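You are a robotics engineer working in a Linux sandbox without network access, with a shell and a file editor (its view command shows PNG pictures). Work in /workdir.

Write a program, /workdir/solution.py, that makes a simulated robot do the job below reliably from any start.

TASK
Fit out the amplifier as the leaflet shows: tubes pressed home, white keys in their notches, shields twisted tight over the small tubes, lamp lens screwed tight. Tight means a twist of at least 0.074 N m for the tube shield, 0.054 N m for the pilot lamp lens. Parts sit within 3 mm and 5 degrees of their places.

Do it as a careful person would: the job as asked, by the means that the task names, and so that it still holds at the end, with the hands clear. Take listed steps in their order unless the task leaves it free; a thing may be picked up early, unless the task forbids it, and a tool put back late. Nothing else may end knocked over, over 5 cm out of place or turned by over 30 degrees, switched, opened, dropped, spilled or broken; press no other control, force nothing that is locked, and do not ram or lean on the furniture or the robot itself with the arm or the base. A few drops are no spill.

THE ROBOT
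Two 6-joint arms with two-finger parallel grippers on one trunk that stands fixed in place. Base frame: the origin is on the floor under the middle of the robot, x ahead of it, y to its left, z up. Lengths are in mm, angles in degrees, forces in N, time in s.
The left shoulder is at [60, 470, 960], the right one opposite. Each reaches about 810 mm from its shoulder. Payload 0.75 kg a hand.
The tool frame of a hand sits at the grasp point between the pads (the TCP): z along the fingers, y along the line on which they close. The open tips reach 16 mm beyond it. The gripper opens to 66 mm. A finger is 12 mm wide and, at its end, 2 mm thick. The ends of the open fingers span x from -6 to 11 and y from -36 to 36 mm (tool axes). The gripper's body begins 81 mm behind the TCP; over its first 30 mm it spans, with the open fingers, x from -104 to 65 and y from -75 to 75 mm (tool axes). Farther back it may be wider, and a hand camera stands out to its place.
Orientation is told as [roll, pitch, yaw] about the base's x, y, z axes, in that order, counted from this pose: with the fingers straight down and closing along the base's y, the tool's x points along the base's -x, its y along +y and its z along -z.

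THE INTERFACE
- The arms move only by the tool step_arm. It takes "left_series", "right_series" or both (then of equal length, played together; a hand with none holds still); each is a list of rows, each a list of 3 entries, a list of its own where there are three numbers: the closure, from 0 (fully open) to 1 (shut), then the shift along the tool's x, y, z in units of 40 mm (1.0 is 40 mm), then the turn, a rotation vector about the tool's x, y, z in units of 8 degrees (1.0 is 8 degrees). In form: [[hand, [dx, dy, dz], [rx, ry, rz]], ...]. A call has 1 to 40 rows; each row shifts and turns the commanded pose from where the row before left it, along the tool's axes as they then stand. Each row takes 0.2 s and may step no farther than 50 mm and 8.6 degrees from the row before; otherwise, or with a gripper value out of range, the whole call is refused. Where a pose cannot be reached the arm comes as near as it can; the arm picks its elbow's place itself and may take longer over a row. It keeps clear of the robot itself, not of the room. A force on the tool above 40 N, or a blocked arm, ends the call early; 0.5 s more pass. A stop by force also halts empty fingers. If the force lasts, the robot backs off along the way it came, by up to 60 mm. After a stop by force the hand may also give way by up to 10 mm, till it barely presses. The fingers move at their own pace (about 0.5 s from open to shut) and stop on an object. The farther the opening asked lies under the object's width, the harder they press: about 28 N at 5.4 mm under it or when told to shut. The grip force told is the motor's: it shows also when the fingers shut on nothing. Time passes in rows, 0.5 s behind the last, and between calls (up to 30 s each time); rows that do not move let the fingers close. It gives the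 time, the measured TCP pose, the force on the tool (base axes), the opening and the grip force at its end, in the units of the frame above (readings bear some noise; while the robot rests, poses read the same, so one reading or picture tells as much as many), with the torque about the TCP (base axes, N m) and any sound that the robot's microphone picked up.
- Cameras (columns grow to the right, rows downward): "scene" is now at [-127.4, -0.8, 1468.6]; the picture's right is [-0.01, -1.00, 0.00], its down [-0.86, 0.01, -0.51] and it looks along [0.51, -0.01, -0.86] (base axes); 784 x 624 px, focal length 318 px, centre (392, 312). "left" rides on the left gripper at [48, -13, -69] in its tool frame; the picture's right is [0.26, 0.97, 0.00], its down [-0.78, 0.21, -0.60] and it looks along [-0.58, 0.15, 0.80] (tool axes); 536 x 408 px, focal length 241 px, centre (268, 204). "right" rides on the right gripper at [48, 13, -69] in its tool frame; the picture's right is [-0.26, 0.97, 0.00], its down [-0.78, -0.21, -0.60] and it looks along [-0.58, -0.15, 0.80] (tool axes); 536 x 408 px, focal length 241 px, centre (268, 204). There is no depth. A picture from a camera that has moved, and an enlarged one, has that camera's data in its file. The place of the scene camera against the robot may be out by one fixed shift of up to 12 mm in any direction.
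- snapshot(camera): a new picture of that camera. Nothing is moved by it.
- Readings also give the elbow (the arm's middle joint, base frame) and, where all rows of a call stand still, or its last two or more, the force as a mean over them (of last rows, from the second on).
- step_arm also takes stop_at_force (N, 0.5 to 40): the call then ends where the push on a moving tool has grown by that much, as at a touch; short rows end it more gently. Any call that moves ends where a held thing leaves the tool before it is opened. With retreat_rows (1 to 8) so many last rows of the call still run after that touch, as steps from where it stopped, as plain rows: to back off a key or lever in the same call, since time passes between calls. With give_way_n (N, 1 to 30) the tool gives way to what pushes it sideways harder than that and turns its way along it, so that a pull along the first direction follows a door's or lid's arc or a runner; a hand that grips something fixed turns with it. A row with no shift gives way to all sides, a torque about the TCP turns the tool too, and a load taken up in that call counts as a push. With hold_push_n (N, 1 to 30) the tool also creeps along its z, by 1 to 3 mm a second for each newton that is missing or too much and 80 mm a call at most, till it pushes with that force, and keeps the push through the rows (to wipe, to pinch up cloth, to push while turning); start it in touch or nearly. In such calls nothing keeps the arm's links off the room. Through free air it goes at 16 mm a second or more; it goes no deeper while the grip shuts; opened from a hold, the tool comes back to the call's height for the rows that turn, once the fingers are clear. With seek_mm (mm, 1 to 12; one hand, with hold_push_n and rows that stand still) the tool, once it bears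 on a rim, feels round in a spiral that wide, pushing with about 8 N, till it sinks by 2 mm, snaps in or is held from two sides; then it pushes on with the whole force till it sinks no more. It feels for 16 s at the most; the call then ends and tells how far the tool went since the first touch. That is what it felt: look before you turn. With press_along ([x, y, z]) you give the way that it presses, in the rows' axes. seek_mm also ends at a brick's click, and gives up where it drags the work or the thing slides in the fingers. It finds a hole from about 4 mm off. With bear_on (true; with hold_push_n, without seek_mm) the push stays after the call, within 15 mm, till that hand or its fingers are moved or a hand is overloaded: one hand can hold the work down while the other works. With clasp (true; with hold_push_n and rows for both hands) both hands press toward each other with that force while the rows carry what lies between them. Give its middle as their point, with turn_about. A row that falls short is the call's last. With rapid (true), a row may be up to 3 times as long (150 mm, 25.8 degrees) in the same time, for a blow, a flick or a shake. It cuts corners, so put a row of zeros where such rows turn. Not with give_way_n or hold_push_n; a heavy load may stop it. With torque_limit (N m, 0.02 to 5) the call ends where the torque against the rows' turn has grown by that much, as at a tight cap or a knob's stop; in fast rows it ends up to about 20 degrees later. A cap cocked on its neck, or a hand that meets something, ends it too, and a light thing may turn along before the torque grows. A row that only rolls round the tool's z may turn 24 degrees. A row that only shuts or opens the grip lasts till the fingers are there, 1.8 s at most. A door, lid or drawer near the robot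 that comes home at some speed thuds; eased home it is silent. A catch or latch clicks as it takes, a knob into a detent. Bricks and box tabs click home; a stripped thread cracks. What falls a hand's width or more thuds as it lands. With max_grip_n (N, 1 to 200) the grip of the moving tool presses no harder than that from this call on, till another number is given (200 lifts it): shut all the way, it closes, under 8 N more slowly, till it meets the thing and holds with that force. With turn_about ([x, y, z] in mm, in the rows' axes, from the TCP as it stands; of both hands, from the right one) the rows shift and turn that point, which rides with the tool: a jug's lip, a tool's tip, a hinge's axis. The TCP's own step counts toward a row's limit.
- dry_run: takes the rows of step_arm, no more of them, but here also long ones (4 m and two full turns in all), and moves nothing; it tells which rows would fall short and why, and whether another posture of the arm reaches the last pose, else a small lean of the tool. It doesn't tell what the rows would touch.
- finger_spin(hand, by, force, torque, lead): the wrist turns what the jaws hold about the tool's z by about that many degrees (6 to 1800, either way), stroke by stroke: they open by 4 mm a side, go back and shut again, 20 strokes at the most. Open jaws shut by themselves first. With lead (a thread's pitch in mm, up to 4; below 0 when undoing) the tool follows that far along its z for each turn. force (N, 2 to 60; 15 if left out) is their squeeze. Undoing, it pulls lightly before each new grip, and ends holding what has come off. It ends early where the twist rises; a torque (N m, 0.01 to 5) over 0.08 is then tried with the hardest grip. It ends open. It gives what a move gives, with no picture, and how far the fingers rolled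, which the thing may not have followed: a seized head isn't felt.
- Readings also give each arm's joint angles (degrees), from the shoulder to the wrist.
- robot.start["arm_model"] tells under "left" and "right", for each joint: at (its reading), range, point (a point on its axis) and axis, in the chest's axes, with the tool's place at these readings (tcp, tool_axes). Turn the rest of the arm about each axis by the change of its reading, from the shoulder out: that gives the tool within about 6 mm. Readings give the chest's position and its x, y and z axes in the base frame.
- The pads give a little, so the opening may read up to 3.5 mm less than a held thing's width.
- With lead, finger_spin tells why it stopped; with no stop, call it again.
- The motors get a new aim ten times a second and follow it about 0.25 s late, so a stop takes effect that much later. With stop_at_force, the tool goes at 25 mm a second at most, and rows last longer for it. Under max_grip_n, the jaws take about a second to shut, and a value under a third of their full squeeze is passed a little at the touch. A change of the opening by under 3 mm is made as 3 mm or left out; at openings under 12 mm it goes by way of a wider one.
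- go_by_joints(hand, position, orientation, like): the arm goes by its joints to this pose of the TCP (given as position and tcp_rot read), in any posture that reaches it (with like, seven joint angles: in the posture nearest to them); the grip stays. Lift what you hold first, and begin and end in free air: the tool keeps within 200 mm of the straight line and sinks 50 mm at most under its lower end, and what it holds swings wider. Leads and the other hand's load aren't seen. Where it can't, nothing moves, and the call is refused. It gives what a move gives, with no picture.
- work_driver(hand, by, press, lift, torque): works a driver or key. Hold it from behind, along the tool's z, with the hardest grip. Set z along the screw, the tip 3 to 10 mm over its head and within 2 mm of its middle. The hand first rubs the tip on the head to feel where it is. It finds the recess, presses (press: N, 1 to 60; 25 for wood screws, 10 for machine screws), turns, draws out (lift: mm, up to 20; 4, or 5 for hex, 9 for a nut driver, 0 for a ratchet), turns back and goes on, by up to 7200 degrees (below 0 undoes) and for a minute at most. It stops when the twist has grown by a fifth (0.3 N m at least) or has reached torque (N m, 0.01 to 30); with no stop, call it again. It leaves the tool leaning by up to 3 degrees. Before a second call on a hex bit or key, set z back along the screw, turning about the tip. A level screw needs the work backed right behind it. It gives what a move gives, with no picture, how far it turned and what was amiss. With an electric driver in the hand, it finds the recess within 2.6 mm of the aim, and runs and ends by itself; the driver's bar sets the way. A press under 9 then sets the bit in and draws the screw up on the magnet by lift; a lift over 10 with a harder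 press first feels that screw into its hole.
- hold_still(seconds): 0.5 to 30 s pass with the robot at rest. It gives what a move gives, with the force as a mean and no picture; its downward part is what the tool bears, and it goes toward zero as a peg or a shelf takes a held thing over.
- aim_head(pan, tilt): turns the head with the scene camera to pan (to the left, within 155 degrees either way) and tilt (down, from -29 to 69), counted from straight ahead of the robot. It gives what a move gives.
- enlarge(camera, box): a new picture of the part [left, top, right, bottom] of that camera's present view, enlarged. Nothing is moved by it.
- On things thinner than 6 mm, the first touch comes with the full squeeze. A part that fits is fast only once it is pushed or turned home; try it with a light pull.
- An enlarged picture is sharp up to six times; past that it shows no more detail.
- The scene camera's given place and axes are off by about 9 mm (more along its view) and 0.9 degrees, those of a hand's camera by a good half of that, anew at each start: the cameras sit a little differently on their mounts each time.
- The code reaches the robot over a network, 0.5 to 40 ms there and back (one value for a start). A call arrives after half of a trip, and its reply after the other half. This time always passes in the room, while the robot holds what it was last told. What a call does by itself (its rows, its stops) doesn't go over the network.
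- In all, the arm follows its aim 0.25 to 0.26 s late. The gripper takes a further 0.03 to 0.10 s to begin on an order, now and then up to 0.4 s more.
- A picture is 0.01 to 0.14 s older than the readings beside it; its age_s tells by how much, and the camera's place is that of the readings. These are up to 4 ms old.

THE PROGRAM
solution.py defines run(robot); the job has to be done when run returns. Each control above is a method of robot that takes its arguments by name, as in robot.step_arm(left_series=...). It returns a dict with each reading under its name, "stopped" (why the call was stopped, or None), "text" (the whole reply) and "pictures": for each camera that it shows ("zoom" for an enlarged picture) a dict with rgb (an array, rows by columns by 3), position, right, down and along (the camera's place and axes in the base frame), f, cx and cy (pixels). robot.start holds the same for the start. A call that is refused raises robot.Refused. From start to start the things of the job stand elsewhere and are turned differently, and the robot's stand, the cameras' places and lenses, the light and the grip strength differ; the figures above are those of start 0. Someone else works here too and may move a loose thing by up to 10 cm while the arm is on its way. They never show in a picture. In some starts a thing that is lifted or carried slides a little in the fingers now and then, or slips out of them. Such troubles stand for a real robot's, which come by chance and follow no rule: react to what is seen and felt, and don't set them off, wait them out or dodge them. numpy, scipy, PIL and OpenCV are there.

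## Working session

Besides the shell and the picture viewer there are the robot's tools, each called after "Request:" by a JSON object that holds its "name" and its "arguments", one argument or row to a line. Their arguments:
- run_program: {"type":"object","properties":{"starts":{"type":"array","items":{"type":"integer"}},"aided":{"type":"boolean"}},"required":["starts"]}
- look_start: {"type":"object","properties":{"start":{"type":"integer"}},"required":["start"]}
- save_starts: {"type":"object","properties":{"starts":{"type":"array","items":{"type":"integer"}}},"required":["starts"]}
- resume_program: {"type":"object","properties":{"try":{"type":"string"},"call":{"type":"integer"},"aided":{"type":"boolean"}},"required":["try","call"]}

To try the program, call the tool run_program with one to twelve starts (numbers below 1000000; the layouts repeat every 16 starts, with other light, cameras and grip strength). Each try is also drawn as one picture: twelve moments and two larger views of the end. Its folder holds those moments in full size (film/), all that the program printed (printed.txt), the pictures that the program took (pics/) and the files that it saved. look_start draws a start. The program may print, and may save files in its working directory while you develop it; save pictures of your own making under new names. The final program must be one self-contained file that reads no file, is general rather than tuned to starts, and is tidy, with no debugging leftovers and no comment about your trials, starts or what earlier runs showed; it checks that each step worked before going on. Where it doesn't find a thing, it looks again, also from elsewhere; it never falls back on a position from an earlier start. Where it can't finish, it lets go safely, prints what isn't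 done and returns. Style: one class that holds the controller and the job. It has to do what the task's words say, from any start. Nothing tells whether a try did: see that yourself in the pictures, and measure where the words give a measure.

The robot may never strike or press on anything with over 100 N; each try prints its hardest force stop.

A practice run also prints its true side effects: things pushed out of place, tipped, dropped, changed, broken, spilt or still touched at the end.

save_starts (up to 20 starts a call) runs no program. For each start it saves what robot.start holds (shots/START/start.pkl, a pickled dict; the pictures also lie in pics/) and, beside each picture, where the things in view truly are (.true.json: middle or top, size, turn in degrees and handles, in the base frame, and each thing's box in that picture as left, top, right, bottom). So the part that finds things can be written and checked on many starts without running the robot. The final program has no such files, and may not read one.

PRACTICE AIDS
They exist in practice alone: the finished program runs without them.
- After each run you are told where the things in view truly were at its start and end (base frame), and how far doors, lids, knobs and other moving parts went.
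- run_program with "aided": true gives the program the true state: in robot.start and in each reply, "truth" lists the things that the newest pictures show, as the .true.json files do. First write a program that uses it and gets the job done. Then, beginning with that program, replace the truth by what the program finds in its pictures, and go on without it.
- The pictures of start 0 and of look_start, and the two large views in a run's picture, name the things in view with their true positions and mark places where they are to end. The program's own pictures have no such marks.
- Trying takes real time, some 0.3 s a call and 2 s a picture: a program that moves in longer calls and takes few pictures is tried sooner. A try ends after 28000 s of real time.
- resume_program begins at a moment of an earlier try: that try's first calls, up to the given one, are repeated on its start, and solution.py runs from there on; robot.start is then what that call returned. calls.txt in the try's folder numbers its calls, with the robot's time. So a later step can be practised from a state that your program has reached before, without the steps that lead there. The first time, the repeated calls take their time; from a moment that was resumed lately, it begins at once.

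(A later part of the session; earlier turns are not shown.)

```bash
cd /workdir && cat geo.py plan.py
```

```text
import re
from types import SimpleNamespace

import cv2
import numpy as np
from scipy.optimize import least_squares
from scipy.spatial import ConvexHull
from scipy.spatial.transform import Rotation

rng = np.random.default_rng(0)
UP = np.array([0.0, 0.0, 1.0])
TABLE = 740.0


class Bag(SimpleNamespace):
    """A record that equals only itself."""
    __eq__, __ne__, __hash__ = object.__eq__, object.__ne__, object.__hash__


# ---------------------------------------------------------------- poses (mm, degrees)


def unit(v):
    return v / np.maximum(np.linalg.norm(v, axis=-1, keepdims=True), 1e-9)


def pose(R, p):
    T = np.zeros(np.broadcast_shapes(np.shape(R)[:-2], np.shape(p)[:-1]) + (4, 4))
    T[..., :3, :3], T[..., :3, 3], T[..., 3, 3] = R, p, 1
    return T


def shift(x, y, z):
    return pose(np.eye(3), np.stack(np.broadcast_arrays(x, y, z), -1))


def turn(axis, angle):
    """Pose turned about the x, y or z axis (0, 1, 2)."""
    a, i, j = np.radians(angle), (axis + 1) % 3, (axis + 2) % 3
    T = np.tile(np.eye(4), np.shape(a) + (1, 1))
    T[..., i, i] = T[..., j, j] = np.cos(a)
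    T[..., j, i], T[..., i, j] = np.sin(a), -np.sin(a)
    return T


def inv(T):
    return np.linalg.inv(T)


def apply(T, points):
    return np.asarray(points, float) @ T[..., :3, :3].swapaxes(-1, -2) + (T[:3, 3] if T.ndim == 2 else T[..., None, :3, 3])


def moved(T, step, pivot=None):
    """T shifted by step[:3] and turned by the rotation vector step[3:] about the pivot, in base axes."""
    step = np.asarray(step, float)
    pivot = T[:3, 3] if pivot is None else pivot
    R = Rotation.from_rotvec(step[..., 3:], degrees=True).as_matrix()
    return pose(R @ T[:3, :3], R @ (T[:3, 3] - pivot) + pivot + step[..., :3])


def gap(A, B):
    """The step that moves A to B."""
    R = Rotation.from_matrix(B[..., :3, :3] @ A[..., :3, :3].swapaxes(-1, -2))
    return np.concatenate([B[..., :3, 3] - A[..., :3, 3], R.as_rotvec(degrees=True)], -1)


def raised(T, height):
    return shift(0, 0, height) @ T


def angle_between(a, b):
    return np.degrees(np.arccos(np.clip(np.sum(a * b, -1), -1, 1)))


def heading(v):
    return np.degrees(np.arctan2(v[..., 1], v[..., 0]))


def wrapped(angle):
    return (angle + 180) % 360 - 180


def pointing(place, azimuth, tilt, roll=0):
    """Hand pose whose fingers lean by tilt from straight down toward the azimuth."""
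    return pose(np.eye(3), place) @ turn(2, azimuth) @ turn(1, 180 - tilt) @ turn(2, roll)


# ---------------------------------------------------------------- arm kinematics

SIDES = {"left": 1, "right": -1}
UPPER_ARM, ELBOW_KINK, FOREARM, WRIST = np.hypot(300, 60), np.degrees(np.arctan2(60, 300)), 300.0, 199.7
JOINT_LOW, JOINT_HIGH = np.array([-170, -100, 27, -170, -101, -170]), np.array([170, 70, 172, 170, 122, 170])
FINGERS_IN_TOOL = shift(3.5, 0, -0.4)
TOOL_DOWN = turn(1, 180)


def shoulder(side):
    return np.array([60.0, 470.0 * SIDES[side], 960.0])


def joint_signs(side):
    return np.array([-1, 1, 1, -1, 1, -1]) if side == "left" else np.ones(6)


def forward(side, q):
    """Tool pose for joint angles q."""
    q = np.moveaxis(q * joint_signs(side), -1, 0)
    return (shift(*shoulder(side)) @ turn(2, q[0]) @ turn(1, q[1] + ELBOW_KINK) @ shift(0, 0, UPPER_ARM)
            @ turn(1, q[2] - ELBOW_KINK) @ shift(0, 0, FOREARM) @ turn(2, q[3]) @ turn(1, q[4]) @ turn(2, q[5])
            @ shift(0, 0, WRIST))


def inverse(side, T):
    """Joint angles for the tool pose T, with the elbow up and the wrist bent forward."""
    w = T[..., :3, 3] - WRIST * T[..., :3, 2] - shoulder(side)
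    cosine = np.clip((np.sum(w * w, -1) - UPPER_ARM ** 2 - FOREARM ** 2) / (2 * UPPER_ARM * FOREARM), -1, 1)
    bend = np.arccos(cosine)
    lean = np.degrees(np.arctan2(np.hypot(w[..., 0], w[..., 1]), w[..., 2])
                      - np.arctan2(FOREARM * np.sin(bend), UPPER_ARM + FOREARM * cosine))
    M = inv(turn(2, heading(w)) @ turn(1, lean + np.degrees(bend))) @ T
    roll, pitch = heading(M[..., :3, 2]), angle_between(M[..., :3, 2], UP)
    spin = np.degrees(np.arctan2(M[..., 2, 1], -M[..., 2, 0]))
    return np.stack([heading(w), lean - ELBOW_KINK, np.degrees(bend) + ELBOW_KINK, roll, pitch, spin], -1) * joint_signs(side)


def within_limits(q):
    return ((q > JOINT_LOW) & (q < JOINT_HIGH)).all(-1)


def true_pose(side, q, error):
    """Pose of the fingers, given the arm's errors: 6 joint offsets, 6 of its stand, 6 of its hand."""
    middle = np.array([560.0, 0.0, TABLE])
    return (moved(np.eye(4), error[6:12], middle) @ forward(side, q + error[:6])
            @ moved(FINGERS_IN_TOOL, error[12:]))


def true_joints(side, T, error):
    middle = np.array([560.0, 0.0, TABLE])
    return inverse(side, inv(moved(np.eye(4), error[6:12], middle)) @ T @ inv(moved(FINGERS_IN_TOOL, error[12:]))) - error[:6]


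ERROR_SIZES = np.array([0.7, 0.7, 0.7, 1.8, 1.8, 1.8, 12, 12, 3, 0.3, 0.3, 0.7, 0.4, 0.4, 0.5, 0.25, 0.25, 0.3])
STIFFNESS = np.array([300, 250, 400, 60, 110, 30])  # N m per radian


def play(side, q):
    """How far the aim must lead each joint to hold it against its weight, and to overcome its friction."""
    T = forward(side, q)
    reach = np.mean([np.hypot(*(T[:2, 3] - k * T[:2, 2] - shoulder(side)[:2])) for k in (0, WRIST)])
    return np.array([0, -0.00295 * reach, -0.3, 0, 0, 0]), np.array([0.17, 0.62 + 0.0012 * reach, 0.5, 0.17, 0.3, 0.2])


def jacobian(side, q):
    """Shift (mm) and turn (degrees) of the tool per degree of each joint."""
    return gap(forward(side, q), forward(side, q + 0.01 * np.eye(6))).T / 0.01


# ---------------------------------------------------------------- convex solids, as rows of bounding planes


def hull(points):
    return np.unique(ConvexHull(points).equations.round(5), axis=0)


def grid(*axes):
    return np.stack(np.meshgrid(*axes, indexing="ij"), -1).reshape(-1, len(axes)).astype(float)


def ring(radius, z, at=(0, 0), n=12):
    a = np.arange(n) * 2 * np.pi / n
    return np.stack([at[0] + radius * np.cos(a), at[1] + radius * np.sin(a), np.full(n, z)], 1)


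def block(x, y, z):
    return hull(grid(x, y, z))


def drum(radius, z0, z1, at=(0, 0)):
    return np.r_[ring(radius, z0, at), ring(radius, z1, at)]


def placed(T, solids):
    return [solid @ inv(T) for solid in solids]


def hidden(points, eye, solids, slack=0.4):
    """Which points lie behind a solid, seen from the eye."""
    out = np.zeros(len(points), bool)
    for solid in solids:
        rate = (points - eye) @ solid[:, :3].T
        cut = -(solid[:, :3] @ eye + solid[:, 3] + slack) / np.where(rate == 0, 1e-9, rate)
        out |= np.where(rate < 0, cut, 0).max(1).clip(0) < np.where(rate >= 0, cut, 1).min(1).clip(None, 1)
    return out


# ---------------------------------------------------------------- fitting models to pictures

GREEN, LIGHT, WOOD, PALE, DARK, SOOT, RED, AMBER, GLOSS, GAUDY = range(10)
BLURS = (6, 3, 1.2, 0)


def camera_pose(position, right, down, along, **_):
    U, _, V = np.linalg.svd(np.stack([right, down, along], 1))
    return pose(U @ V, position)


def edge_maps(rgb):
    """The direction (as a doubled angle) and the clearness of edges, at several blurs; the wide blurs leave shading out."""
    gx, gy = cv2.Sobel(rgb, -1, 1, 0, scale=1 / 8), cv2.Sobel(rgb, -1, 0, 1, scale=1 / 8)
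    xx, yy, xy = (gx * gx).mean(2), (gy * gy).mean(2), (gx * gy).mean(2)
    edge = np.dstack([xx - yy, 2 * xy]) / (cv2.dilate(xx + yy, np.ones((3, 3))) + (1.5 + 0.012 * rgb.mean(2)) ** 2)[..., None]
    shading = sum((g * cv2.GaussianBlur(g, (0, 0), 2.5)).mean(2) for g in (gx, gy)) / (xx + yy + 0.1)
    crisp = edge * (3 - 3 * shading).clip(0, 1.3)[..., None]
    return [cv2.GaussianBlur(crisp if b > 2 else edge, (0, 0), b) * float(np.hypot(b / 1.2, 1)) ** 0.75 if b else edge for b in BLURS]


def gloss(light, grey, scale):
    """How much the brightness varies within grey areas: little on mats, much on glass and metal."""
    inner = cv2.erode(grey.astype(np.float32), np.ones((2 * int(max(0.7 * scale, 1)) + 1,) * 2))
    share, mean, square = (cv2.GaussianBlur(inner * light ** power, (0, 0), 2.2 * scale) for power in range(3))
    return np.sqrt((square * share - mean ** 2).clip(0)) / share.clip(0.15) * grey


def tone_maps(rgb, scale):
    """How well each tone describes a pixel, in -1..1 (from red on, in 0..1); the scale is in pixels per mm."""
    (r, g, b), light = np.log(rgb + 6).transpose(2, 0, 1), np.log(rgb.mean(2) + 6)
    level = light - np.percentile(light[::4, ::4], 85)
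    wood, dark = (r - b - 0.26) / 0.12, -(level + 0.55) / 0.3
    grey = (np.abs(r - b) < 0.32) & (np.abs(g - (r + b) / 2) < 0.09)
    tones = ((g - r - 0.05) / 0.1, (light - cv2.blur(light, (121, 121))) / 0.4, wood, np.minimum(0.3 - dark, -wood), dark,
             np.minimum(dark + 0.5, -wood), (r - g - np.maximum(g - b + 0.1, 0.4)) / 0.1, np.minimum(r - g - 0.36, g - b - 0.4) / 0.1,
             gloss(level, grey, scale) / 0.2 - 0.25, np.maximum(np.maximum(r, g) - b - 0.9, np.maximum(g, b) - r - 0.55) / 0.15)
    return np.array([tone.clip(-1 if name < RED else 0, 1) for name, tone in enumerate(tones)], np.float32)


def make_view(picture, eye, blocked=()):
    """A picture prepared for fitting; the blocked solids hide what is behind them."""
    rgb = cv2.GaussianBlur(np.asarray(picture["rgb"], np.float32), (0, 0), 0.8)
    scale = picture["f"] / max(1.15 * (eye[2, 3] - TABLE - 15), 150)
    return Bag(eye=eye, f=picture["f"], centre=np.array([picture["cx"], picture["cy"]]) - 0.5, rgb=picture["rgb"], scale=scale,
               size=np.array(rgb.shape[1::-1]), edges=edge_maps(rgb), tones=tone_maps(rgb, scale), blocked=list(blocked))


def pixels(view, points):
    C = (points - view.eye[:3, 3]) @ view.eye[:3, :3]
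    return (C[..., :2] * (view.f / np.maximum(C[..., 2:], 1)) + view.centre).astype(np.float32)


def in_view(view, points, solids=()):
    uv = pixels(view, points)
    return ((uv > 2) & (uv < view.size - 3)).all(1) & ~hidden(points, view.eye[:3, 3], [*solids, *view.blocked])


def where_shown(view, places, mask):
    """The places that are in view where the mask is set."""
    places = places[in_view(view, places)]
    u, v = pixels(view, places).astype(int).T
    return places[mask[v, u]]


def segment(a, b, n):
    """Edge marks: rows of a point and the edge's direction there."""
    a, b = np.array(a, float), np.array(b, float)
    return np.c_[a + np.outer((np.arange(n) + 0.5) / n, b - a), np.tile(unit(b - a), (n, 1))]


def circle(radius, z, at=(0, 0), n=24):
    return np.c_[ring(radius, z, at, n), np.cross(UP, ring(1, 0, n=n))]


def flanks(eye, radius, z0, z1, at=(0, 0), n=6):
    """The two outlines of an upright cylinder."""
    d = eye[:2] - at
    angles = np.arctan2(d[1], d[0]) + np.array([1, -1]) * np.arccos(min(1, radius / np.hypot(*d)))
    feet = at + radius * np.c_[np.cos(angles), np.sin(angles)]
    return np.vstack([segment((*p, z0), (*p, z1), n) for p in feet])


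def spots(points, weights):
    """Tone marks: rows of a point, a tone expected there and its weight (below 0: not that tone)."""
    return np.vstack([np.c_[points, np.tile(pair, (len(points), 1))] for pair in weights.items()])


def visible_marks(view, model, T):
    solids = placed(T, model.opaque)
    return [m[in_view(view, apply(T, m[:, :3]), solids)] for m in model.marks(apply(inv(T), view.eye[:3, 3]))]


def full_score(marks):
    edges, tones = marks
    return len(edges) + np.where(tones[:, 3] < RED, np.abs(tones[:, 4]), tones[:, 4].clip(0)).sum()


def projected(view, poses, points):
    """Pixel columns and rows of the points at each of the poses."""
    rows = (inv(view.eye) @ poses)[:, :3].reshape(-1, 4).astype(np.float32)
    x, y, z = (rows[:, :3] @ points.T.astype(np.float32) + rows[:, 3:]).reshape(len(poses), 3, -1).swapaxes(0, 1)
    zoom = np.float32(view.f) / np.maximum(z, 1)
    return x * zoom + np.float32(view.centre[0]), y * zoom + np.float32(view.centre[1])


def evidence(view, marks, poses, level):
    """How well the marks agree with the picture at each of the (similar) poses."""
    edges, tones = marks
    total = np.zeros(len(poses))
    if len(edges):
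        d = unit(np.subtract(*(pixels(view, apply(poses[0], edges[:, :3] + k * edges[:, 3:])) for k in (0.5, 0))))
        found = cv2.remap(view.edges[level], *projected(view, poses, edges[:, :3]), cv2.INTER_LINEAR)
        total += found.reshape(len(poses), -1) @ np.c_[d[:, 1] ** 2 - d[:, 0] ** 2, -2 * d[:, 0] * d[:, 1]].ravel()
    if len(tones):
        u, v = projected(view, poses, tones[:, :3])
        v = v.clip(0, int(view.size[1]) - 1) + (tones[:, 3] * view.size[1]).astype(np.float32)
        total += cv2.remap(view.tones.reshape(-1, view.size[0]), u, v, cv2.INTER_LINEAR) @ tones[:, 4]
    return total


def fit(views, model, T, spread, pivot=None, levels=(0, 1, 1, 2, 2, 3, 3, 3), samples=120, rounds=4):
    """The model's pose near T that suits the views best; the columns of spread are the likely steps from T."""
    mean, root, best = np.zeros(spread.shape[1]), np.eye(spread.shape[1]), T
    weights = np.log(samples // 6 + 0.5) - np.log(np.arange(samples // 6) + 1)
    weights /= weights.sum()
    for level in levels:
        marks = [visible_marks(view, model, best) for view in views]
        for _ in range(rounds):
            Z = mean + np.r_[[0 * mean], rng.normal(size=(samples, len(mean)))] @ root.T
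            poses = moved(T, Z @ spread.T, pivot)
            score = sum(evidence(v, m, poses, level) for v, m in zip(views, marks)) - np.sum(Z * Z, 1) / 2
            steps = Z[np.argsort(-score)[:len(weights)]] - mean
            mean = mean + weights @ steps
            root = np.linalg.cholesky(0.75 * (steps.T * weights) @ steps + 0.25 * root @ root.T)
        best = moved(T, spread @ mean, pivot)
    marks = [visible_marks(view, model, best) for view in views]
    total = sum(evidence(v, m, best[None], -1)[0] for v, m in zip(views, marks))
    count = sum(map(full_score, marks))
    return Bag(T=best, score=total - mean @ mean / 2, match=total / max(count, 1), count=count)


# ---------------------------------------------------------------- the hand and the amplifier


def finger_solids(width):
    stations = (17, (-6, 6), (-0.5, 3)), (-50, (-37, 30), (3, 28)), (-80, (-30, 25), (5, 28))
    return [hull(np.vstack([grid(x, s * (width / 2 + np.array(y)), [z]) for z, x, y in stations])) for s in (1, -1)]


def finger_model(width):
    lines = (((-5.05, 0, 16), (5.05, 0, 16), 14), ((-5.05, 0, 16), (-18.2, 3.45, -24), 30),
             ((5.05, 1.67, 16), (13.1, 19.2, -24), 30), ((5.05, 0, 16), (12.6, 4.45, -24), 12))
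    edges = np.vstack([segment(*((np.array([a, b]) + [0, width / 2, 0]) * [1, s, 1]), n) for a, b, n in lines for s in (1, -1)])
    return Bag(marks=lambda eye: (edges, np.zeros((0, 5))), opaque=[])


# The amplifier's frame: origin in the middle of its top, x toward its back, y to the left.
DECK = 55.0
PREAMP, OCTAL, PILOT = [(-46, 115), (-46, 45), (-46, -25)], [(32, 58), (32, 0), (32, -58)], (-46, -110)
< truncated lines 357-445 >
...9, 4, -2, -9, -16, -24, -33, -42, -51, -61, -71, -81])
    back, front, inner, outer = (np.interp(-z, (-16, 24, 50, 81), v) for v in
                                 ((-5.5, -18, -28, -38), (5.5, 13, 19, 25), (0, 3.5, 5, 5), (2.2, 19, 29, 29)))
    finger = np.vstack([np.c_[x, y + width / 2, z] for x in (back, (back + front) / 2, front) for y in (inner, outer)])
    return np.vstack([finger, finger * [1, -1, 1], BODY])


def strain(q):
    """Cost of a posture: it grows toward the joints' limits and toward a straight wrist."""
    spare, bend = np.minimum(q - JOINT_LOW, JOINT_HIGH - q).min(-1), q[..., 4]
    return np.where((spare > 2) & (bend > 10), np.interp(spare, (2, 6, 14), (8, 2, 0)) + np.interp(bend, (10, 20, 35), (8, 2, 0)), np.inf)


def reach_costs(arm, poses, rise=HOVER):
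    """Cost of coming straight down to each pose."""
    low, high = (true_joints(arm.side, T, arm.error) for T in (poses, raised(poses, rise)))
    return np.where(np.abs(high - low).max(-1) < 50, np.maximum(strain(low), strain(high) / 2), np.inf)


def pose_costs(arm, maps, poses, width, usable=True):
    costs = np.where(usable, reach_costs(arm, poses), np.inf)
    usable = np.isfinite(costs)
    costs[usable] += CROWDING[room(maps, poses[usable], hand_points(width))]
    return costs


# ---------------------------------------------------------------- grasps

AZIMUTHS = np.arange(0, 360, 10)
REGRASP, SLIDE, DRAG = 12.0, 5.0, 18.0  # costs of an extra move
BACKLASH = 1.3  # how much farther than the holder the fingertips in its hole must go
CRADLE = 1.3  # opening of fingertips that rest on top of a lying part, in radii
SLACKS = ((14, 0), (9, 2), (5, 6))  # how much wider than the part the fingers open, and the cost of that


def grasp_table(heights, depths, tilts=(*range(0, 101, 10), 115, 130, 145), rolls=(0, 180)):
    """Hand poses in a part's frame, by shape of grasp and azimuth, and the cost of each shape; the best values come first."""
    index = grid(range(len(heights)), range(len(depths)), tilts, rolls)
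    height, depth = np.take(heights, index[:, 0].astype(int)), np.take(depths, index[:, 1].astype(int))
    tilt, roll = index[:, 2:].T
    poses = pointing(np.outer(height, UP)[:, None], AZIMUTHS, tilt[:, None], roll[:, None]) @ shift(0, 0, -depth[:, None])
    eyes = apply(poses[:, 0], [(48, 0, -69)])[:, 0]
    endwise = np.interp(angle_between(unit(eyes - np.outer(height, UP)), UP), (10, 35), (7, 0)) + (roll == 180)
    foot = inv(poses[:, 0])[:, :3, 3] - (48, 0, -69)
    cut_off = np.interp(np.degrees(np.arctan2(foot[:, 0], foot[:, 2])), (-4, 10), (0, 4))
    return poses, (index[:, 0] + index[:, 1] * (index[:, 1] + 1) + np.interp(tilt, (50, 70, 100), (0, 1, 5)) + endwise + cut_off)[:, None]


for _kind, _heights, _depths in ((POWER, (45, 53, 37, 61), (6, 12, 15)), (RECTIFIER, (42, 35, 50), (6, 12, 15)),
                                 (SMALL, (29, 20, 35, 9), (9, 12.5, 15)), (SHIELD, (42, 51, 30, 18, 8), (7, 12, 15)),
                                 (LENS, (7, 9), (11.5, 13))):
    _kind.grasps, _kind.grasp_costs = grasp_table(_heights, _depths)
    _kind.end_grasps = grasp_table([(_kind.low + _kind.top) / 2], [9.5], [90], (90, 270))[0]
    _kind.cradle = 35 if _kind.keyed else 0.45 * _kind.top


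def opening(kind, slack, grasp=None):
    """The fingers' opening for a grasp across the part, or from end to end."""
    endwise = grasp is not None and abs(grasp[2, 1]) > 0.7
    return min((kind.top - kind.low if endwise else 2 * kind.radius) + slack, 66)


def varied(costs, variety):
    """Costs with a random share, so that a move that has failed is not simply made again."""
    return costs + variety * rng.random(np.shape(costs)[0]).reshape(-1, *[1] * (np.ndim(costs) - 1))


def plan_transfer(arms, maps, part, seat, spot, variety):
    """The best next move of a part: onto its seat, or else to the spot, where it is set down for a better grasp."""
    kind, count = part.kind, len(AZIMUTHS)
    under = 0 if upright(part.T) else heading(-part.T[2, :3])
    G = turn(2, under) @ kind.grasps
    above = np.abs(wrapped(AZIMUTHS)) <= (180 if upright(part.T) else 40)
    skew = 0 if upright(part.T) else np.abs(wrapped(AZIMUTHS)) / 10
    standing = shift(*spot, TABLE - kind.low)
    beds = shift(*spot, TABLE + kind.girth) @ lying(kind, np.arange(0, 360, 30))
    level = kind.grasps[:, 0]
    blind = kind.keyed * np.interp(np.abs(heading(-apply(G, [(48, 0, -69)])[..., 0, :])), (35, 55), (0, 4))
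    tables = []
    for arm in arms:
        takes = np.array([pose_costs(arm, maps, part.T @ G, opening(kind, slack), above) + extra for slack, extra in SLACKS])
        tables.append(Bag(arm=arm, grasps=G, take=takes.min(0) + varied(kind.grasp_costs, variety) + skew, slack=takes.argmin(0),
                          put=pose_costs(arm, maps, seat @ G, opening(kind, 8)) + blind,
                          stand=pose_costs(arm, maps, standing @ G, opening(kind, 14)),
                          lay=pose_costs(arm, maps, beds[:, None] @ level, opening(kind, 14))))
    turned = (np.arange(count) + np.arange(count)[:, None]) % count  # [spin, azimuth]
    if kind.keyed:
        from_standing = np.min([(t.stand[:, turned] + (t.put + kind.grasp_costs)[:, None]).min((0, 2)) for t in tables], 0)
        from_standing = np.minimum(from_standing, from_standing.min() + REGRASP)
    else:
        from_standing = np.full(count, min((t.stand.min(1) + (t.put + kind.grasp_costs).min(1)).min() for t in tables))
    from_lying = np.min([(t.lay + np.minimum((t.stand + kind.grasp_costs).min(1) + REGRASP + from_standing.min(),
                                             np.inf if kind.keyed else (t.put + kind.grasp_costs).min(1))).min(1) for t in tables], 0)
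    moves = []

    def offer(table, costs, goals, final):
        shape, goal, azimuth = np.unravel_index(np.argmin(costs), costs.shape)
        moves.append(Bag(cost=costs.min(), arm=table.arm, grasp=table.grasps[shape, azimuth], goal=goals[goal], final=final,
                         slack=SLACKS[table.slack[shape, azimuth]][0], first=table.take[shape, azimuth]))

    spins = turn(2, AZIMUTHS)
    for t in tables:
        take = t.take[:, None]
        if not kind.keyed:
            offer(t, take + t.put[:, turned], seat @ spins, True)
        elif part.key_seen:
            offer(t, take + t.put[:, None], [seat], True)
        offer(t, take + t.stand[:, turned] + REGRASP + from_standing[:, None], standing @ spins, False)
        if not upright(part.T):
            offer(t, take + (t.lay.T + REGRASP + from_lying)[..., None] + 4 * skew, beds @ turn(2, -under), False)
        if not upright(part.T) and kind in (SMALL, SHIELD):
            ends = Bag(arm=t.arm, grasps=turn(2, under) @ kind.end_grasps, slack=np.zeros((2, count), int))
            ends.take = pose_costs(t.arm, maps, part.T @ ends.grasps, 66, np.abs(wrapped(AZIMUTHS)) <= 60) + skew + (10 if kind is SMALL else 25)
            lay = pose_costs(t.arm, maps, beds[:, None] @ kind.end_grasps[:, 0], 66)
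            offer(ends, varied(ends.take, variety)[:, None] + (lay.T + REGRASP + from_lying)[..., None] + 4 * skew, beds @ turn(2, -under), False)
    return min(moves, key=lambda move: move.cost)


def plan_rest(arm, maps, spot):
    """The best pose at the spot, standing or lying, for the part that the arm holds."""
    kind = arm.part.kind
    standing = shift(*spot, TABLE - kind.low) @ turn(2, AZIMUTHS)
    beds = shift(*spot, TABLE + kind.girth) @ lying(kind, AZIMUTHS) @ turn(2, -heading(arm.grasp[:3, 2]))
    goals = np.r_[standing, beds]
    costs = pose_costs(arm, maps, goals @ arm.grasp, opening(kind, 14, arm.grasp)) + np.repeat([0, 5], len(AZIMUTHS))
    return goals[np.argmin(costs)]


def grasping_cost(arms, maps, kind, poses, skews=(-30, -20, -10, 0, 10, 20, 30)):
    """For each pose of a lying part, turned about its axis so that its x points down: the mean cost of its best few grasps."""
    grasps, extra = kind.grasps[:, np.array(skews) // 10], kind.grasp_costs + np.abs(skews) / 10
    costs = [pose_costs(arm, maps, poses[:, None, None] @ grasps, opening(kind, 12)) + extra for arm in arms]
    return np.sort(np.hstack(costs).reshape(len(poses), -1), 1)[:, :3].mean(1)


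def plan_drag(arms, maps, part, variety):
    """The best way to drag a lying part, cradled between the fingertips, to where the fingers have room beside it."""
    kind = part.kind
    frame = part.T @ turn(2, heading(-part.T[2, :3]))
    ways = np.array([length * ring(1, 0, n=24) for length in (12, 20, 30, 45, 60, 80, 105, 130)]).reshape(-1, 3)
    along = np.linspace(0, 1, 9)[1:]
    core = np.vstack([ring(kind.radius - 3, z) for z in np.linspace(2, kind.top - 4, 9)] + [ring(3, kind.low + 3)])
    core = apply(raised(part.T, 2), core)
    ways = ways[[room(maps[:1], shift(*np.outer(along, way).T), core).all() for way in ways]]
    if not len(ways):
        return Bag(cost=np.inf)
    after = grasping_cost(arms, maps, kind, shift(*ways.T) @ frame, [0]) + np.linalg.norm(ways, axis=1) / 25
    lean, tilt = grid(range(-45, 46, 15), (90, 70, 110, 50, 130, 38, 142)).T
    cradles = frame @ pointing(UP * kind.cradle, lean, tilt, 180) @ shift(0, 0, -16 - 0.7 * kind.radius / np.sin(np.radians(tilt)))
    ease = varied((lean / 12) ** 2 + ((tilt - 90) / 20) ** 2, variety)
    moves = []
    for arm in arms:
        for i in np.argsort(pose_costs(arm, maps, cradles, CRADLE * kind.radius) + ease)[:8]:
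            for j in np.argsort(after)[:8]:
                swept = pose_costs(arm, maps, shift(*np.outer(np.r_[0, along], ways[j]).T) @ cradles[i], CRADLE * kind.radius)
                moves.append(Bag(cost=DRAG + swept.max() + ease[i] + after[j], arm=arm, start=cradles[i], way=ways[j]))
    return min(moves, key=lambda move: move.cost)


def distance(thing, points):
    """How near the points come to the box that is a large thing's body, seen from above."""
    outside = np.abs(apply(inv(thing.T), points)[:, :2]) - thing.kind.pieces[0][-1, :2]
    return np.hypot(*outside.clip(0).T).min()


def plan_slide(arms, things, part, slid_so_far, variety):
    """The best way to slide the holder a little away from a lying part, with the fingertips in one of its holes."""
    holder, amplifier = (next(thing for thing in things if thing.kind is kind) for kind in (HOLDER, AMPLIFIER))
    moves, maps = [Bag(cost=np.inf)], terrain([thing for thing in things if thing is not holder])
    cornered = [thing for thing in things if not upright(thing.T) and distance(amplifier, outline(thing)) < 30]
    after = grasping_cost(arms, maps, part.kind, part.T @ turn(2, [heading(-part.T[2, :3])]))[0]
    azimuth, tilt, roll = grid(range(0, 360, 30), (0, 12, 24), (0, 90, 180, 270)).T
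    for _, at in HOLES[:3] if distance(holder, outline(part)) < 15 else ():
        pin = apply(holder.T, [*at, HOLDER.top - 7])
        lever = np.cross(UP, pin - holder.T[:3, 3]) / 65
        starts = pointing(pin, azimuth, tilt, roll) @ shift(0, 0, -16)
        for way in ring(22, 0, n=12):
            step = way - lever * (lever @ way) / (1 + lever @ lever)
            step = np.r_[step, UP * np.degrees(lever @ step / 65)]
            slid, off = Bag(kind=HOLDER, T=moved(holder.T, step)), np.linalg.norm((slid_so_far + step) * [1, 1, 1, 2, 2, 2])
            clear, squeezing = distance(slid, outline(part)), any(distance(slid, outline(other)) == 0 for other in cornered)
            if off < 36 and distance(amplifier, outline(slid)) > 12 and not squeezing and clear > distance(holder, outline(part)) + 8:
                for arm in arms:
                    costs = np.maximum(*(pose_costs(arm, maps, shift(*k * way) @ starts, 0) for k in (0, BACKLASH))) + tilt / 12
                    cost = SLIDE + after + costs.min() + max(25 - clear, 0) / 3 + off / 20 + variety * rng.random()
                    moves.append(Bag(cost=cost, arm=arm, start=starts[np.argmin(costs)], way=BACKLASH * way))
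    return min(moves, key=lambda move: move.cost)


def plan_twist(arms, maps, part, variety):
    """The hand poses of the best clockwise stroke round a part on its seat."""
    kind, best = part.kind, Bag(cost=np.inf)
    poses = part.T @ kind.grasps
    for arm in arms:
        costs = varied(pose_costs(arm, maps, poses, opening(kind, 10)), variety)
        q = true_joints(arm.side, poses, arm.error)
        costs[np.abs(q - np.roll(q, 1, 1)).max(-1) > 30] = np.inf
        worst = costs
        for length in range(1, 13):
            worst = np.maximum(worst, np.roll(costs, length, 1))
            total = worst + kind.grasp_costs + (20 + kind.thread / 6) / length
            shape, first = np.unravel_index(np.argmin(total), total.shape)
            if total.min() < best.cost:
                best = Bag(cost=total.min(), arm=arm, stroke=part.T @ turn(2, -np.arange(0, 10 * length + 1, 5)) @ kind.grasps[shape, first])
    return best


def plan_view(arm, maps, target, solids, q, earlier, nearest, side):
    """The arm's best clear, steep view of the target that differs from the earlier ones (camera places); from the side (a heading) if given."""
    azimuth, tilt, roll, farther = grid(range(0, 360, 15), range(0, 50, 15), (0, 180), (0, 20, 40, 65)).T
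    poses = pointing(target, azimuth, tilt, roll) @ shift(0, 0, -nearest - farther)
    eyes, joints = (poses @ arm.mount)[:, :3, 3], true_joints(arm.side, poses, arm.error)
    costs = strain(joints) / 2 + np.abs(joints - q).max(-1) / 60 + np.abs(angle_between(unit(eyes - target), UP) - 27) / 5
    costs += 3 * CROWDING[room(maps, raised(poses, -14), hand_points(66))] + farther / 15
    for eye in earlier:
        costs += np.interp(angle_between(unit(eyes - target), unit(eye - target)), (0, 45), (25, 0))
    if side is not None:
        costs += np.interp(np.abs(wrapped(heading(eyes - target) - side)), (20, 50, 90), (0, 20, 30))
    usable = np.isfinite(costs)
    costs[usable] += [30 * hidden(target + ring(22, 0), eye, solids).mean() for eye in eyes[usable]]
    return Bag(cost=costs.min() + 8 * arm.parked, arm=arm, joints=joints[np.argmin(costs)])


def plan_way(arm, maps, points, start, goal):
    """Ways by the joints from start to goal, lifted at the shoulder by more or less; the best first."""
    ways = []
    for lift in (0, 5, 10, 16, 24, 34, 45):
        corners = np.array([start, start, goal, goal]) - np.outer([0, lift, lift, 0], np.eye(6)[1])
        if within_limits(corners[1:3]).all() or not lift:
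            poses = true_pose(arm.side, np.vstack([np.linspace(a, b, n) for a, b, n in zip(corners, corners[1:], (15, 70, 15))]), arm.error)
            away = np.min([np.linalg.norm(gap(poses, end) * [1, 1, 1, 2, 2, 2], axis=1) for end in poses[[0, -1]]], 0)
            kept = room(maps, raised(poses, -np.minimum(away / 3, 35)), points)
            if kept.min() >= min(kept[0], kept[-1], 4):
                ways.append((CROWDING[kept.clip(1)].max() + lift / 50, corners[1:] if lift else corners[3:]))
    return [way for _, way in sorted(ways, key=lambda w: w[0])]
```

```bash
cd /workdir && sed -n 1,420p job.py
```

```text
from plan import *

# ---------------------------------------------------------------- the job

TUBES = [POWER, RECTIFIER, SMALL]
STEPS = ([(POWER, "left power tube", (*OCTAL[0], 11.8)), (POWER, "right power tube", (*OCTAL[1], 11.8)),
          (RECTIFIER, "rectifier tube", (*OCTAL[2], 11.8))]
         + [(SMALL, f"small tube {i + 1}", (*at, 9.2)) for i, at in enumerate(PREAMP)]
         + [(SHIELD, f"tube shield {i + 1}", (*at, 2.1)) for i, at in enumerate(PREAMP)]
         + [(LENS, "pilot lamp lens", (*PILOT, 3.75))])
TWIST = 0.11  # N m: safely above what the shields and the lens need
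STILL = [0, 0, 0]


class Trouble(Exception):
    """A move did not work as planned."""


class Job:
    """Fits the tubes, the shields and the lamp lens to the amplifier."""

    def __init__(self, robot):
        self.robot, self.now = robot, dict(robot.start)
        self.arms = [self.new_arm(side) for side in SIDES]
        self.steps = [Bag(kind=kind, name=name, place=place, part=None, fast=False) for kind, name, place in STEPS]
        self.amplifier, self.scene_error, self.variety, self.holder_slid = None, None, 0, np.zeros(6)
        self.slabs, self.loose, self.hints, self.lost = [], [], [], []

    @staticmethod
    def new_arm(side):
        s = SIDES[side]
        camera = camera_pose([48, -13 * s, -69], [0.26 * s, 0.97, 0], [-0.78, 0.21 * s, -0.6], [-0.58, 0.15 * s, 0.8])
        return Bag(side=side, mount=inv(FINGERS_IN_TOOL) @ camera, optics=None, error=np.zeros(18), doubt=np.diag(ERROR_SIZES),
                   drift=np.eye(4), leads=np.zeros((2, 6)), sights=[], aim=None, closure=0.0, parked=False, part=None, grasp=None)

    # ------------------------------------------------------------ readings

    def call(self, name, **arguments):
        """Calls the robot; a snap or a pop tells that the tube nearest to a hand has gone home or come loose."""
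        reply = getattr(self.robot, name)(**arguments)
        self.now.update(reply)
        for sound in re.findall("snap|pop", str(reply.get("heard"))) if self.amplifier else ():
            hands = np.array([self.hand(arm)[:2, 3] for arm in self.arms])
            step = min((s for s in self.steps if s.kind in TUBES), key=lambda s: np.linalg.norm(hands - self.seat(s)[:2, 3], axis=1).min())
            step.fast = sound == "snap"
        return reply

    def tool(self, arm):
        read = Rotation.from_euler("xyz", self.now[arm.side + "_tcp_rot"], degrees=True).as_matrix()
        return pose(read @ TOOL_DOWN[:3, :3], self.now[arm.side + "_position"])

    def joints(self, arm):
        """The joint angles, made finer by the reading of the tool's pose."""
        q, weight = np.delete(self.now[arm.side + "_joint angles"], 2), np.repeat([1, 3], 3)
        J = jacobian(arm.side, q) * weight[:, None]
        return q + np.linalg.solve(J.T @ J + 9 * np.eye(6), J.T @ (gap(forward(arm.side, q), self.tool(arm)) * weight))

    def hand(self, arm):
        return arm.drift @ true_pose(arm.side, self.joints(arm), arm.error)

    def width(self, arm):
        return self.now[arm.side + "_width"]

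    def held(self, arm):
        return self.hand(arm) @ inv(arm.grasp)

    def seat(self, step):
        return self.amplifier.T @ shift(*step.place)

    def fitted(self):
        return [step.part for step in self.steps if step.part]

    def things(self, but=None):
        return [t for t in [self.amplifier, *self.slabs, *self.loose, *self.fitted()] if t is not None and t is not but]

    def bulk(self, arm):
        """Points on the hand and on what it holds."""
        load = [apply(inv(arm.grasp), piece) for piece in arm.part.kind.pieces] if arm.part else []
        return np.vstack([hand_points(self.width(arm)), *load])

    def solids(self, but=None):
        return [solid for t in self.things(but) for solid in placed(t.T, t.kind.solids)]

    # ------------------------------------------------------------ motion

    def swing(self, arm, goal):
        """Goes straight by the joints, in pieces that the robot accepts."""
        start = self.joints(arm)
        for q in np.linspace(start, goal, int(np.abs(goal - start).max() / 55) + 2)[1:]:
            q = q + play(arm.side, q)[0]
            T = forward(arm.side, q)
            angles = Rotation.from_matrix((T @ TOOL_DOWN)[:3, :3]).as_euler("xyz", degrees=True)
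            reply = self.call("go_by_joints", hand=arm.side, position=T[:3, 3].tolist(), orientation=angles.tolist(),
                              like=np.insert(q, 2, 0).tolist())
            arm.aim, arm.drift, arm.parked = T, np.eye(4), False
            if reply["stopped"]:
                arm.aim = self.tool(arm)
            self.check_hold(arm)
            if reply["stopped"]:
                raise Trouble("the arm was stopped on its way")

    def go(self, arm, goal):
        """Takes the arm to the joint angles, clear of all that is known or may be there."""
        maps = terrain(self.things(arm.part), OVER_PARTS if self.missing(TUBES) else TABLE)
        for attempt in range(3):
            ways = plan_way(arm, maps, self.bulk(arm), self.joints(arm), goal)
            try:
                for corner in ways[attempt]:
                    self.swing(arm, corner)
                self.call("hold_still", seconds=0.5)
                return
            except (IndexError, self.robot.Refused):
                continue
        raise Trouble("no free way for the arm")

    def park(self, arm):
        if not arm.parked:
            self.go(arm, inverse(arm.side, pointing([300, 720 * SIDES[arm.side], 1020], 0, 0)))
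            arm.parked = True

    def travel(self, arm, goal):
        self.park(next(other for other in self.arms if other is not arm))
        self.go(arm, goal)

    def send(self, arm, aims, **options):
        """Steps the commanded pose through the joint angles; tells whether the robot stopped the move."""
        rows, lead = [], gap(self.tool(arm), arm.aim)
        for T in forward(arm.side, np.array(aims)):
            step = gap(arm.aim, T)
            n = int(max(np.linalg.norm(step[:3]) / 48, np.linalg.norm(step[3:]) / 8.3)) + 1
            for i in range(n):
                R = moved(arm.aim, step * i / n)[:3, :3]
                rows.append([arm.closure, (step[:3] @ R / n / 40).tolist(), (step[3:] @ R / n / 8).tolist()])
            arm.aim = T
        for first in range(0, len(rows), 40):
            stopped = self.call("step_arm", **{arm.side + "_series": rows[first:first + 40]}, **options)["stopped"]
            if stopped:
                arm.aim = moved(self.tool(arm), lead)
                break
        self.check_hold(arm)
        return stopped

    def follow(self, arm, poses, push=0, free=True, **options):
        """Leads the hand through the poses, allowing for weight and friction; with push (N) it ends pressing down.

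        What a joint falls short by in free air is added to its lead for the next move in that direction."""
        q, aims = self.joints(arm), []
        for T in poses:
            target = true_joints(arm.side, inv(arm.drift) @ T, arm.error)
            sag, friction = play(arm.side, target)
            rest = target + sag - np.degrees(np.degrees(jacobian(arm.side, target)[2]) / 1000 * push / STIFFNESS)
            moving = np.clip(np.outer([1, -1], target - q) / 0.01, 0, 1)
            aims.append(rest + np.sum(moving * (np.outer([1, -1], friction) + arm.leads), 0))
            q = target
        stopped = self.send(arm, aims + [aims[-1]] + [rest] * (not push), **options)
        if free and not (push or stopped):
            arm.leads = np.clip(arm.leads + (moving > 0.99) * (q - self.joints(arm)) * [0.2, 0.25, 0.15, 0, 0, 0], -0.6, 0.6)
        return stopped

    def glide(self, arm, goal, pace=20, **options):
        start = self.hand(arm)
        step = gap(start, goal)
        n = int(max(np.linalg.norm(step[:3]), 4 * np.linalg.norm(step[3:])) / pace) + 1
        return self.follow(arm, moved(start, np.outer(np.arange(1, n + 1) / n, step)), **options)

    def settle(self, arm, goal, within=0.8, point=None):
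        """Glides to the pose until the readings put the point (in the hand's frame) that near, seen from above."""
        point = np.zeros(3) if point is None else point
        for _ in range(6):
            miss = apply(self.hand(arm), point) - apply(goal, point)
            if np.linalg.norm(miss * [1, 1, 0.5]) < within:
                break
            self.glide(arm, goal)

    def rise(self, arm, height=HOVER):
        self.glide(arm, raised(self.hand(arm), height), 15)

    def hover(self, arm, T):
        """Brings the hand to rest over the pose, high enough to be clear of the things around."""
        heights = [h for h in (HOVER, 100, 135, 170) if h == HOVER or np.isfinite(reach_costs(arm, T, h))]
        kept = room(terrain(self.things(arm.part)), raised(T, np.array(heights) - 5), self.bulk(arm))
        self.travel(arm, true_joints(arm.side, raised(T, heights[np.argmax(kept)]), arm.error))

    def lower(self, arm, T):
        """Lowers the hand the last bit to the pose, minding what it meets."""
        for _ in range(4):
            stopped = self.glide(arm, T, 5, free=False, stop_at_force=22)
            if stopped or gap(T, self.hand(arm))[2] < 1.7:
                break
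        if gap(T, self.hand(arm))[2] > 4:
            raise Trouble("the hand met something on its way down")

    def descend(self, arm, T):
        self.settle(arm, raised(T, 22), 1.0)
        self.lower(arm, T)

    def seek(self, arm):
        """Feels round with the held part, pressing straight down, until it sinks."""
        lead = gap(self.tool(arm), arm.aim)
        self.call("step_arm", **{arm.side + "_series": [[arm.closure, STILL, STILL]] * 2}, hold_push_n=6, seek_mm=4,
                  press_along=(-UP @ self.tool(arm)[:3, :3]).tolist())
        arm.aim = moved(self.tool(arm), lead)
        self.check_hold(arm)

    def set_fingers(self, arm, width, force=200):
        arm.closure = float(np.clip(1 - width / 66, 0, 1))
        self.call("step_arm", **{arm.side + "_series": [[arm.closure, STILL, STILL]] * 2}, max_grip_n=force)

    def release(self, arm, slack):
        """Opens the fingers and leaves the part where the hand has it."""
        part, arm.part = arm.part, None
        part.T = self.held(arm)
        self.set_fingers(arm, opening(part.kind, slack, arm.grasp))

    def check_hold(self, arm):
        if arm.part and (self.width(arm) < opening(arm.part.kind, -6, arm.grasp) or "left the tool" in str(self.now["stopped"])):
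            part, arm.part = arm.part, None
            part.T = self.held(arm)
            self.forget(part)
            raise Trouble(f"the {part.kind.name} slipped out of the fingers")

    # ------------------------------------------------------------ looking

    def picture(self, arm, at=None, zoom=1):
        """A picture from the hand's camera, enlarged round a point if one is given."""
        if at is None:
            picture = self.call("snapshot", camera=arm.side)["pictures"][arm.side]
            arm.optics = picture["f"], np.array([picture["cx"], picture["cy"]]), np.array(np.shape(picture["rgb"])[1::-1])
            return picture
        f, centre, size = arm.optics
        half = size / zoom / 2
        uv = np.clip(pixels(Bag(eye=self.hand(arm) @ arm.mount, f=f, centre=centre), at), half, size - half)
        box = np.r_[np.maximum(uv - half, 0), np.minimum(uv + half, size)]
        return self.call("enlarge", camera=arm.side, box=box.tolist())["pictures"]["zoom"]

    def look(self, arm, at=None, zoom=1, but=None):
        """A view in which the fingers and all known things but one are marked as hiding what is behind them."""
        T = self.hand(arm)
        view = make_view(self.picture(arm, at, zoom), T @ arm.mount, placed(T, finger_solids(self.width(arm))) + self.solids(but))
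        view.arm = arm
        return view

    def learn(self, arm, view, q):
        """Fits the amplifier in a view taken at the joint angles, and from that the arm's errors."""
        T = true_pose(arm.side, q, arm.error)
        J = np.array([gap(T, true_pose(arm.side, q, arm.error + 0.01 * e)) for e in arm.doubt.T]).T / 0.01
        spread = np.linalg.cholesky(J @ J.T + np.diag([1, 1, 1, 0.3, 0.3, 0.3]) ** 2)
        view.eye = T @ arm.mount
        found = fit([view], AMPLIFIER, self.amplifier.T, spread, T[:3, 3])
        if found.match < 0.4 or found.count < 120:
            return None
        seen = self.amplifier.T @ inv(found.T) @ T
        arm.sights.append((q, seen))
        Q, S = map(np.array, zip(*arm.sights))
        solved = least_squares(lambda e: np.r_[(gap(true_pose(arm.side, Q, e), S) / np.repeat([0.4, 0.15], 3)).ravel(),
                                               e / ERROR_SIZES], arm.error)
        arm.error, arm.doubt = solved.x, np.linalg.cholesky(np.linalg.inv(solved.jac.T @ solved.jac))
        return seen

    def calibrate(self, arm):
        """Learns where the camera sits on the hand, and how the arm departs from its readings, from views of the amplifier."""
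        target = apply(self.amplifier.T, [-20, 30 * SIDES[arm.side], 0])
        outward = unit((target - shoulder(arm.side)) * [1, 1, 0])
        shots = []
        self.set_fingers(arm, 66)
        for swivel, tilt, roll, height in ((0, 15, 0, 150), (-20, 30, 90, 150), (35, 45, 180, 140), (-35, 45, 180, 140), (-50, 55, 180, 170)):
            places = target + height * UP - np.outer(np.arange(0, 300, 20), outward)
            q = true_joints(arm.side, pointing(places, heading(outward) + swivel * SIDES[arm.side], tilt, roll), arm.error)
            self.travel(arm, q[np.isfinite(strain(q)) & (q[:, 2] > 35)][0])
            shots.append((make_view(self.picture(arm), arm.mount), self.joints(arm)))
        fingers = fit([view for view, _ in shots], finger_model(66), np.eye(4), np.diag([4, 4, 4, 0.4, 0.4, 0.4]), arm.mount[:3, 3])
        arm.mount = inv(fingers.T) @ arm.mount
        for view, q in shots + shots:
            if not any(q is known for known, _ in arm.sights):
                view.blocked = placed(true_pose(arm.side, q, arm.error), finger_solids(66))
                self.learn(arm, view, q)
        if len(arm.sights) < 4:
            raise Trouble(f"the {arm.side} hand's camera does not see the amplifier well")

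    def move_amplifier(self, T):
        for part in self.fitted():
            part.T = T @ inv(self.amplifier.T) @ part.T
        self.amplifier.T = T

    def take_bearings(self, arm, view):
        """Corrects the hand's pose and the view by the amplifier, where enough of it shows; follows it if it has slid."""
        q, T = self.joints(arm), self.amplifier.T
        view.eye = true_pose(arm.side, q, arm.error) @ arm.mount
        found = fit([view], AMPLIFIER, T, steps(T, (5, 5, 0), 0, 1.2), rounds=3)
        if found.count > 150 and found.match < 0.2 and view.eye[2, 3] > TABLE + DECK + 50:
            raise Trouble("the amplifier is no longer where it was")
        if found.count > 150 and found.match > 0.45 and np.linalg.norm(gap(T, found.T)[:2]) > 4:
            self.move_amplifier(found.T)
        seen = self.learn(arm, view, q)
        if seen is not None:
            arm.drift = seen @ inv(true_pose(arm.side, q, arm.error))
        view.eye = self.hand(arm) @ arm.mount

    def survey(self):
        """An enlarged view of the table from the head, with both arms out of the way; finds the large things in it."""
        for arm in self.arms:
            self.park(arm)
        first = self.amplifier is None
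        if first:
            self.call("aim_head", pan=0, tilt=49)
        whole = self.call("snapshot", camera="scene")["pictures"]["scene"]
        size, u, v = (whole["f"] * np.array([0.75, 0.6])).astype(int), int(whole["cx"]), int(whole["cy"])
        corners = [(u - i * size[0], v - size[1] // 2) for i in (1, 0)]
        picture = mosaic([self.call("enlarge", camera="scene", box=np.r_[c, c + size].tolist())["pictures"]["zoom"] for c in corners])
        view = make_view(picture, camera_pose(**picture) if first else self.scene_error @ camera_pose(**picture))
        T = find_amplifier(view, first)
        if T is None:
            raise Trouble("the amplifier is not in sight")
        if first:
            self.amplifier, self.scene_error = Bag(kind=AMPLIFIER, T=T), view.eye @ inv(camera_pose(**picture))
        elif np.linalg.norm(gap(self.amplifier.T, T) * [1, 1, 1, 2, 2, 2]) > 4:
            self.move_amplifier(T)
        view.blocked = placed(self.amplifier.T, AMPLIFIER.solids)
        self.slabs = [Bag(kind=kind, T=find_slab(view, kind).T) for kind in (HOLDER, BOARD)]
        view.blocked = self.solids()
        return view

    def close_view(self, target, earlier=(), but=None, zoom=2, distance=110, side=None):
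        """A view of the target from a new side, if either hand can get one."""
        maps, eyes = terrain(self.things(), OVER_PARTS), [view.eye[:3, 3] for view in earlier]
        best = min((plan_view(arm, maps, target, self.solids(but), self.joints(arm), eyes, distance, side) for arm in self.arms),
                   key=lambda plan: plan.cost)
        if not np.isfinite(best.cost):
            return None
        self.set_fingers(best.arm, 66)
        self.travel(best.arm, best.joints)
        return self.look(best.arm, target, zoom, but)

    def floor(self, place):
        on_deck = (np.abs(apply(inv(self.amplifier.T), place)[:2]) < (80, 160)).all()
        return TABLE + DECK * on_deck

    def inspect(self, place):
        """Looks closely at a place, from more sides while in doubt, and notes the part there; tells whether there is one."""
        views, part, side = [], None, None
        for _ in range(5):
            view = self.close_view(place, views, side=side)
            if view is None:
                break
            view.blocked += [shadow(view, known) for known in self.loose]
            views.append(view)
            if len(views) > 1:
                part = identify(views, place, self.slabs, self.floor(place), self.missing())
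                if part is None or part.merit < 25:
                    break
                centred = np.linalg.norm(middle(part.kind, part.T) - place) < 35
                place, keyless = middle(part.kind, part.T), not (part.kind.keyed and upright(part.T))
                part.T, part.key_seen = (part.T, False) if keyless else find_key(views, part.T)
                side = None if keyless or part.key_seen else heading(-part.T[:3, 0])
                if centred and part.merit > 48 and part.lead > 20 and (keyless or part.key_seen):
                    break
        if part is None or part.merit < 32:
            return False
        part.turned = 0
        self.loose.append(part)
        return True

    def missing(self, kinds=PARTS):
        have = [part.kind for part in self.loose + self.fitted()] + self.lost
        wanted = [step.kind for step in self.steps]
        return [kind for kind in kinds for _ in range(wanted.count(kind) - have.count(kind))]

    def forget(self, part):
        """Gives up the part's known pose; the search for it begins there."""
        self.loose.remove(part)
        place = middle(part.kind, part.T)
        self.hints.append(np.r_[place[:2], min(place[2], self.floor(place) + 45)])

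    def comb(self, view, area, floor, keep, blanks):
        """Inspects what looks like missing parts in the view, the likeliest first; notes the places without any."""
        guesses = [g for kind in dict.fromkeys(self.missing()) for g in guess_parts(view, kind, area, self.slabs, floor, keep)]
        for _ in range(keep):
            view.blocked += [shadow(view, known) for known in self.loose]
            guesses = [g for g in guesses if g.kind in self.missing() and merit(view, g.kind.rough, g.T) > 30
                       and all(np.linalg.norm(middle(g.kind, g.T) - blank) > 30 for blank in blanks)]
            if not guesses:
                break
            best = max(guesses, key=lambda g: merit(view, g.kind.rough, g.T))
            if not self.inspect(middle(best.kind, best.T)):
                blanks.append(middle(best.kind, best.T))

    def search(self):
        """Finds the missing parts where they last were, else from the head, else from the hands; gives up the rest."""
        hints, blanks = self.hints[::-1], []
        self.hints = []
        for place in 2 * hints:
            if self.missing() and not any(place is blank for blank in blanks) and not self.inspect(place):
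                blanks.append(place)
        table = grid(np.arange(240, self.amplifier.T[0, 3] + 110, 3), np.arange(-660, 660, 3))
        deck = apply(self.amplifier.T, grid(np.arange(-78, 80, 3), np.arange(-159, 160, 3), [0]))[:, :2]
        if self.missing():
            self.comb(self.survey(), table, TABLE, 24, blanks)
        targets = [*grid((320, 470, 620), range(-540, 541, 180), [TABLE]), *apply(self.amplifier.T, grid([-20], (-80, 80), [0])),
                   *(slab.T[:3, 3] + offset for slab in self.slabs for offset in grid((-70, 70), (-80, 80), [0]))]
        while self.missing() and targets:
            home = hints[0] if hints else self.slabs[not self.missing(TUBES)].T[:3, 3]
            target = targets.pop(np.argmin(np.linalg.norm(targets - home, axis=1)))
            floor = self.floor(target)
            view = self.close_view(np.r_[target[:2], floor], zoom=1, distance=130)
            if view is not None:
                self.comb(view, deck if floor > TABLE else table[np.abs(table - target[:2]).max(1) < 125], floor, 6, blanks)
        self.lost += self.missing()

    def follow_part(self, arm, part, spread):
        """Checks from the hand that the part is still there, and corrects its place."""
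        centre = middle(part.kind, part.T)
        view = self.look(arm, centre, 1.5, part)
        found = fit([view], part.kind, part.T, steps(part.T, (spread, spread, 0.5), 0.7), centre, (0, 1, 2, 3))
        if found.count > 60:
            if found.match < 0.2:
                if part in self.loose:
                    self.forget(part)
                raise Trouble(f"the {part.kind.name} is no longer where it was")
            part.T = found.T
```

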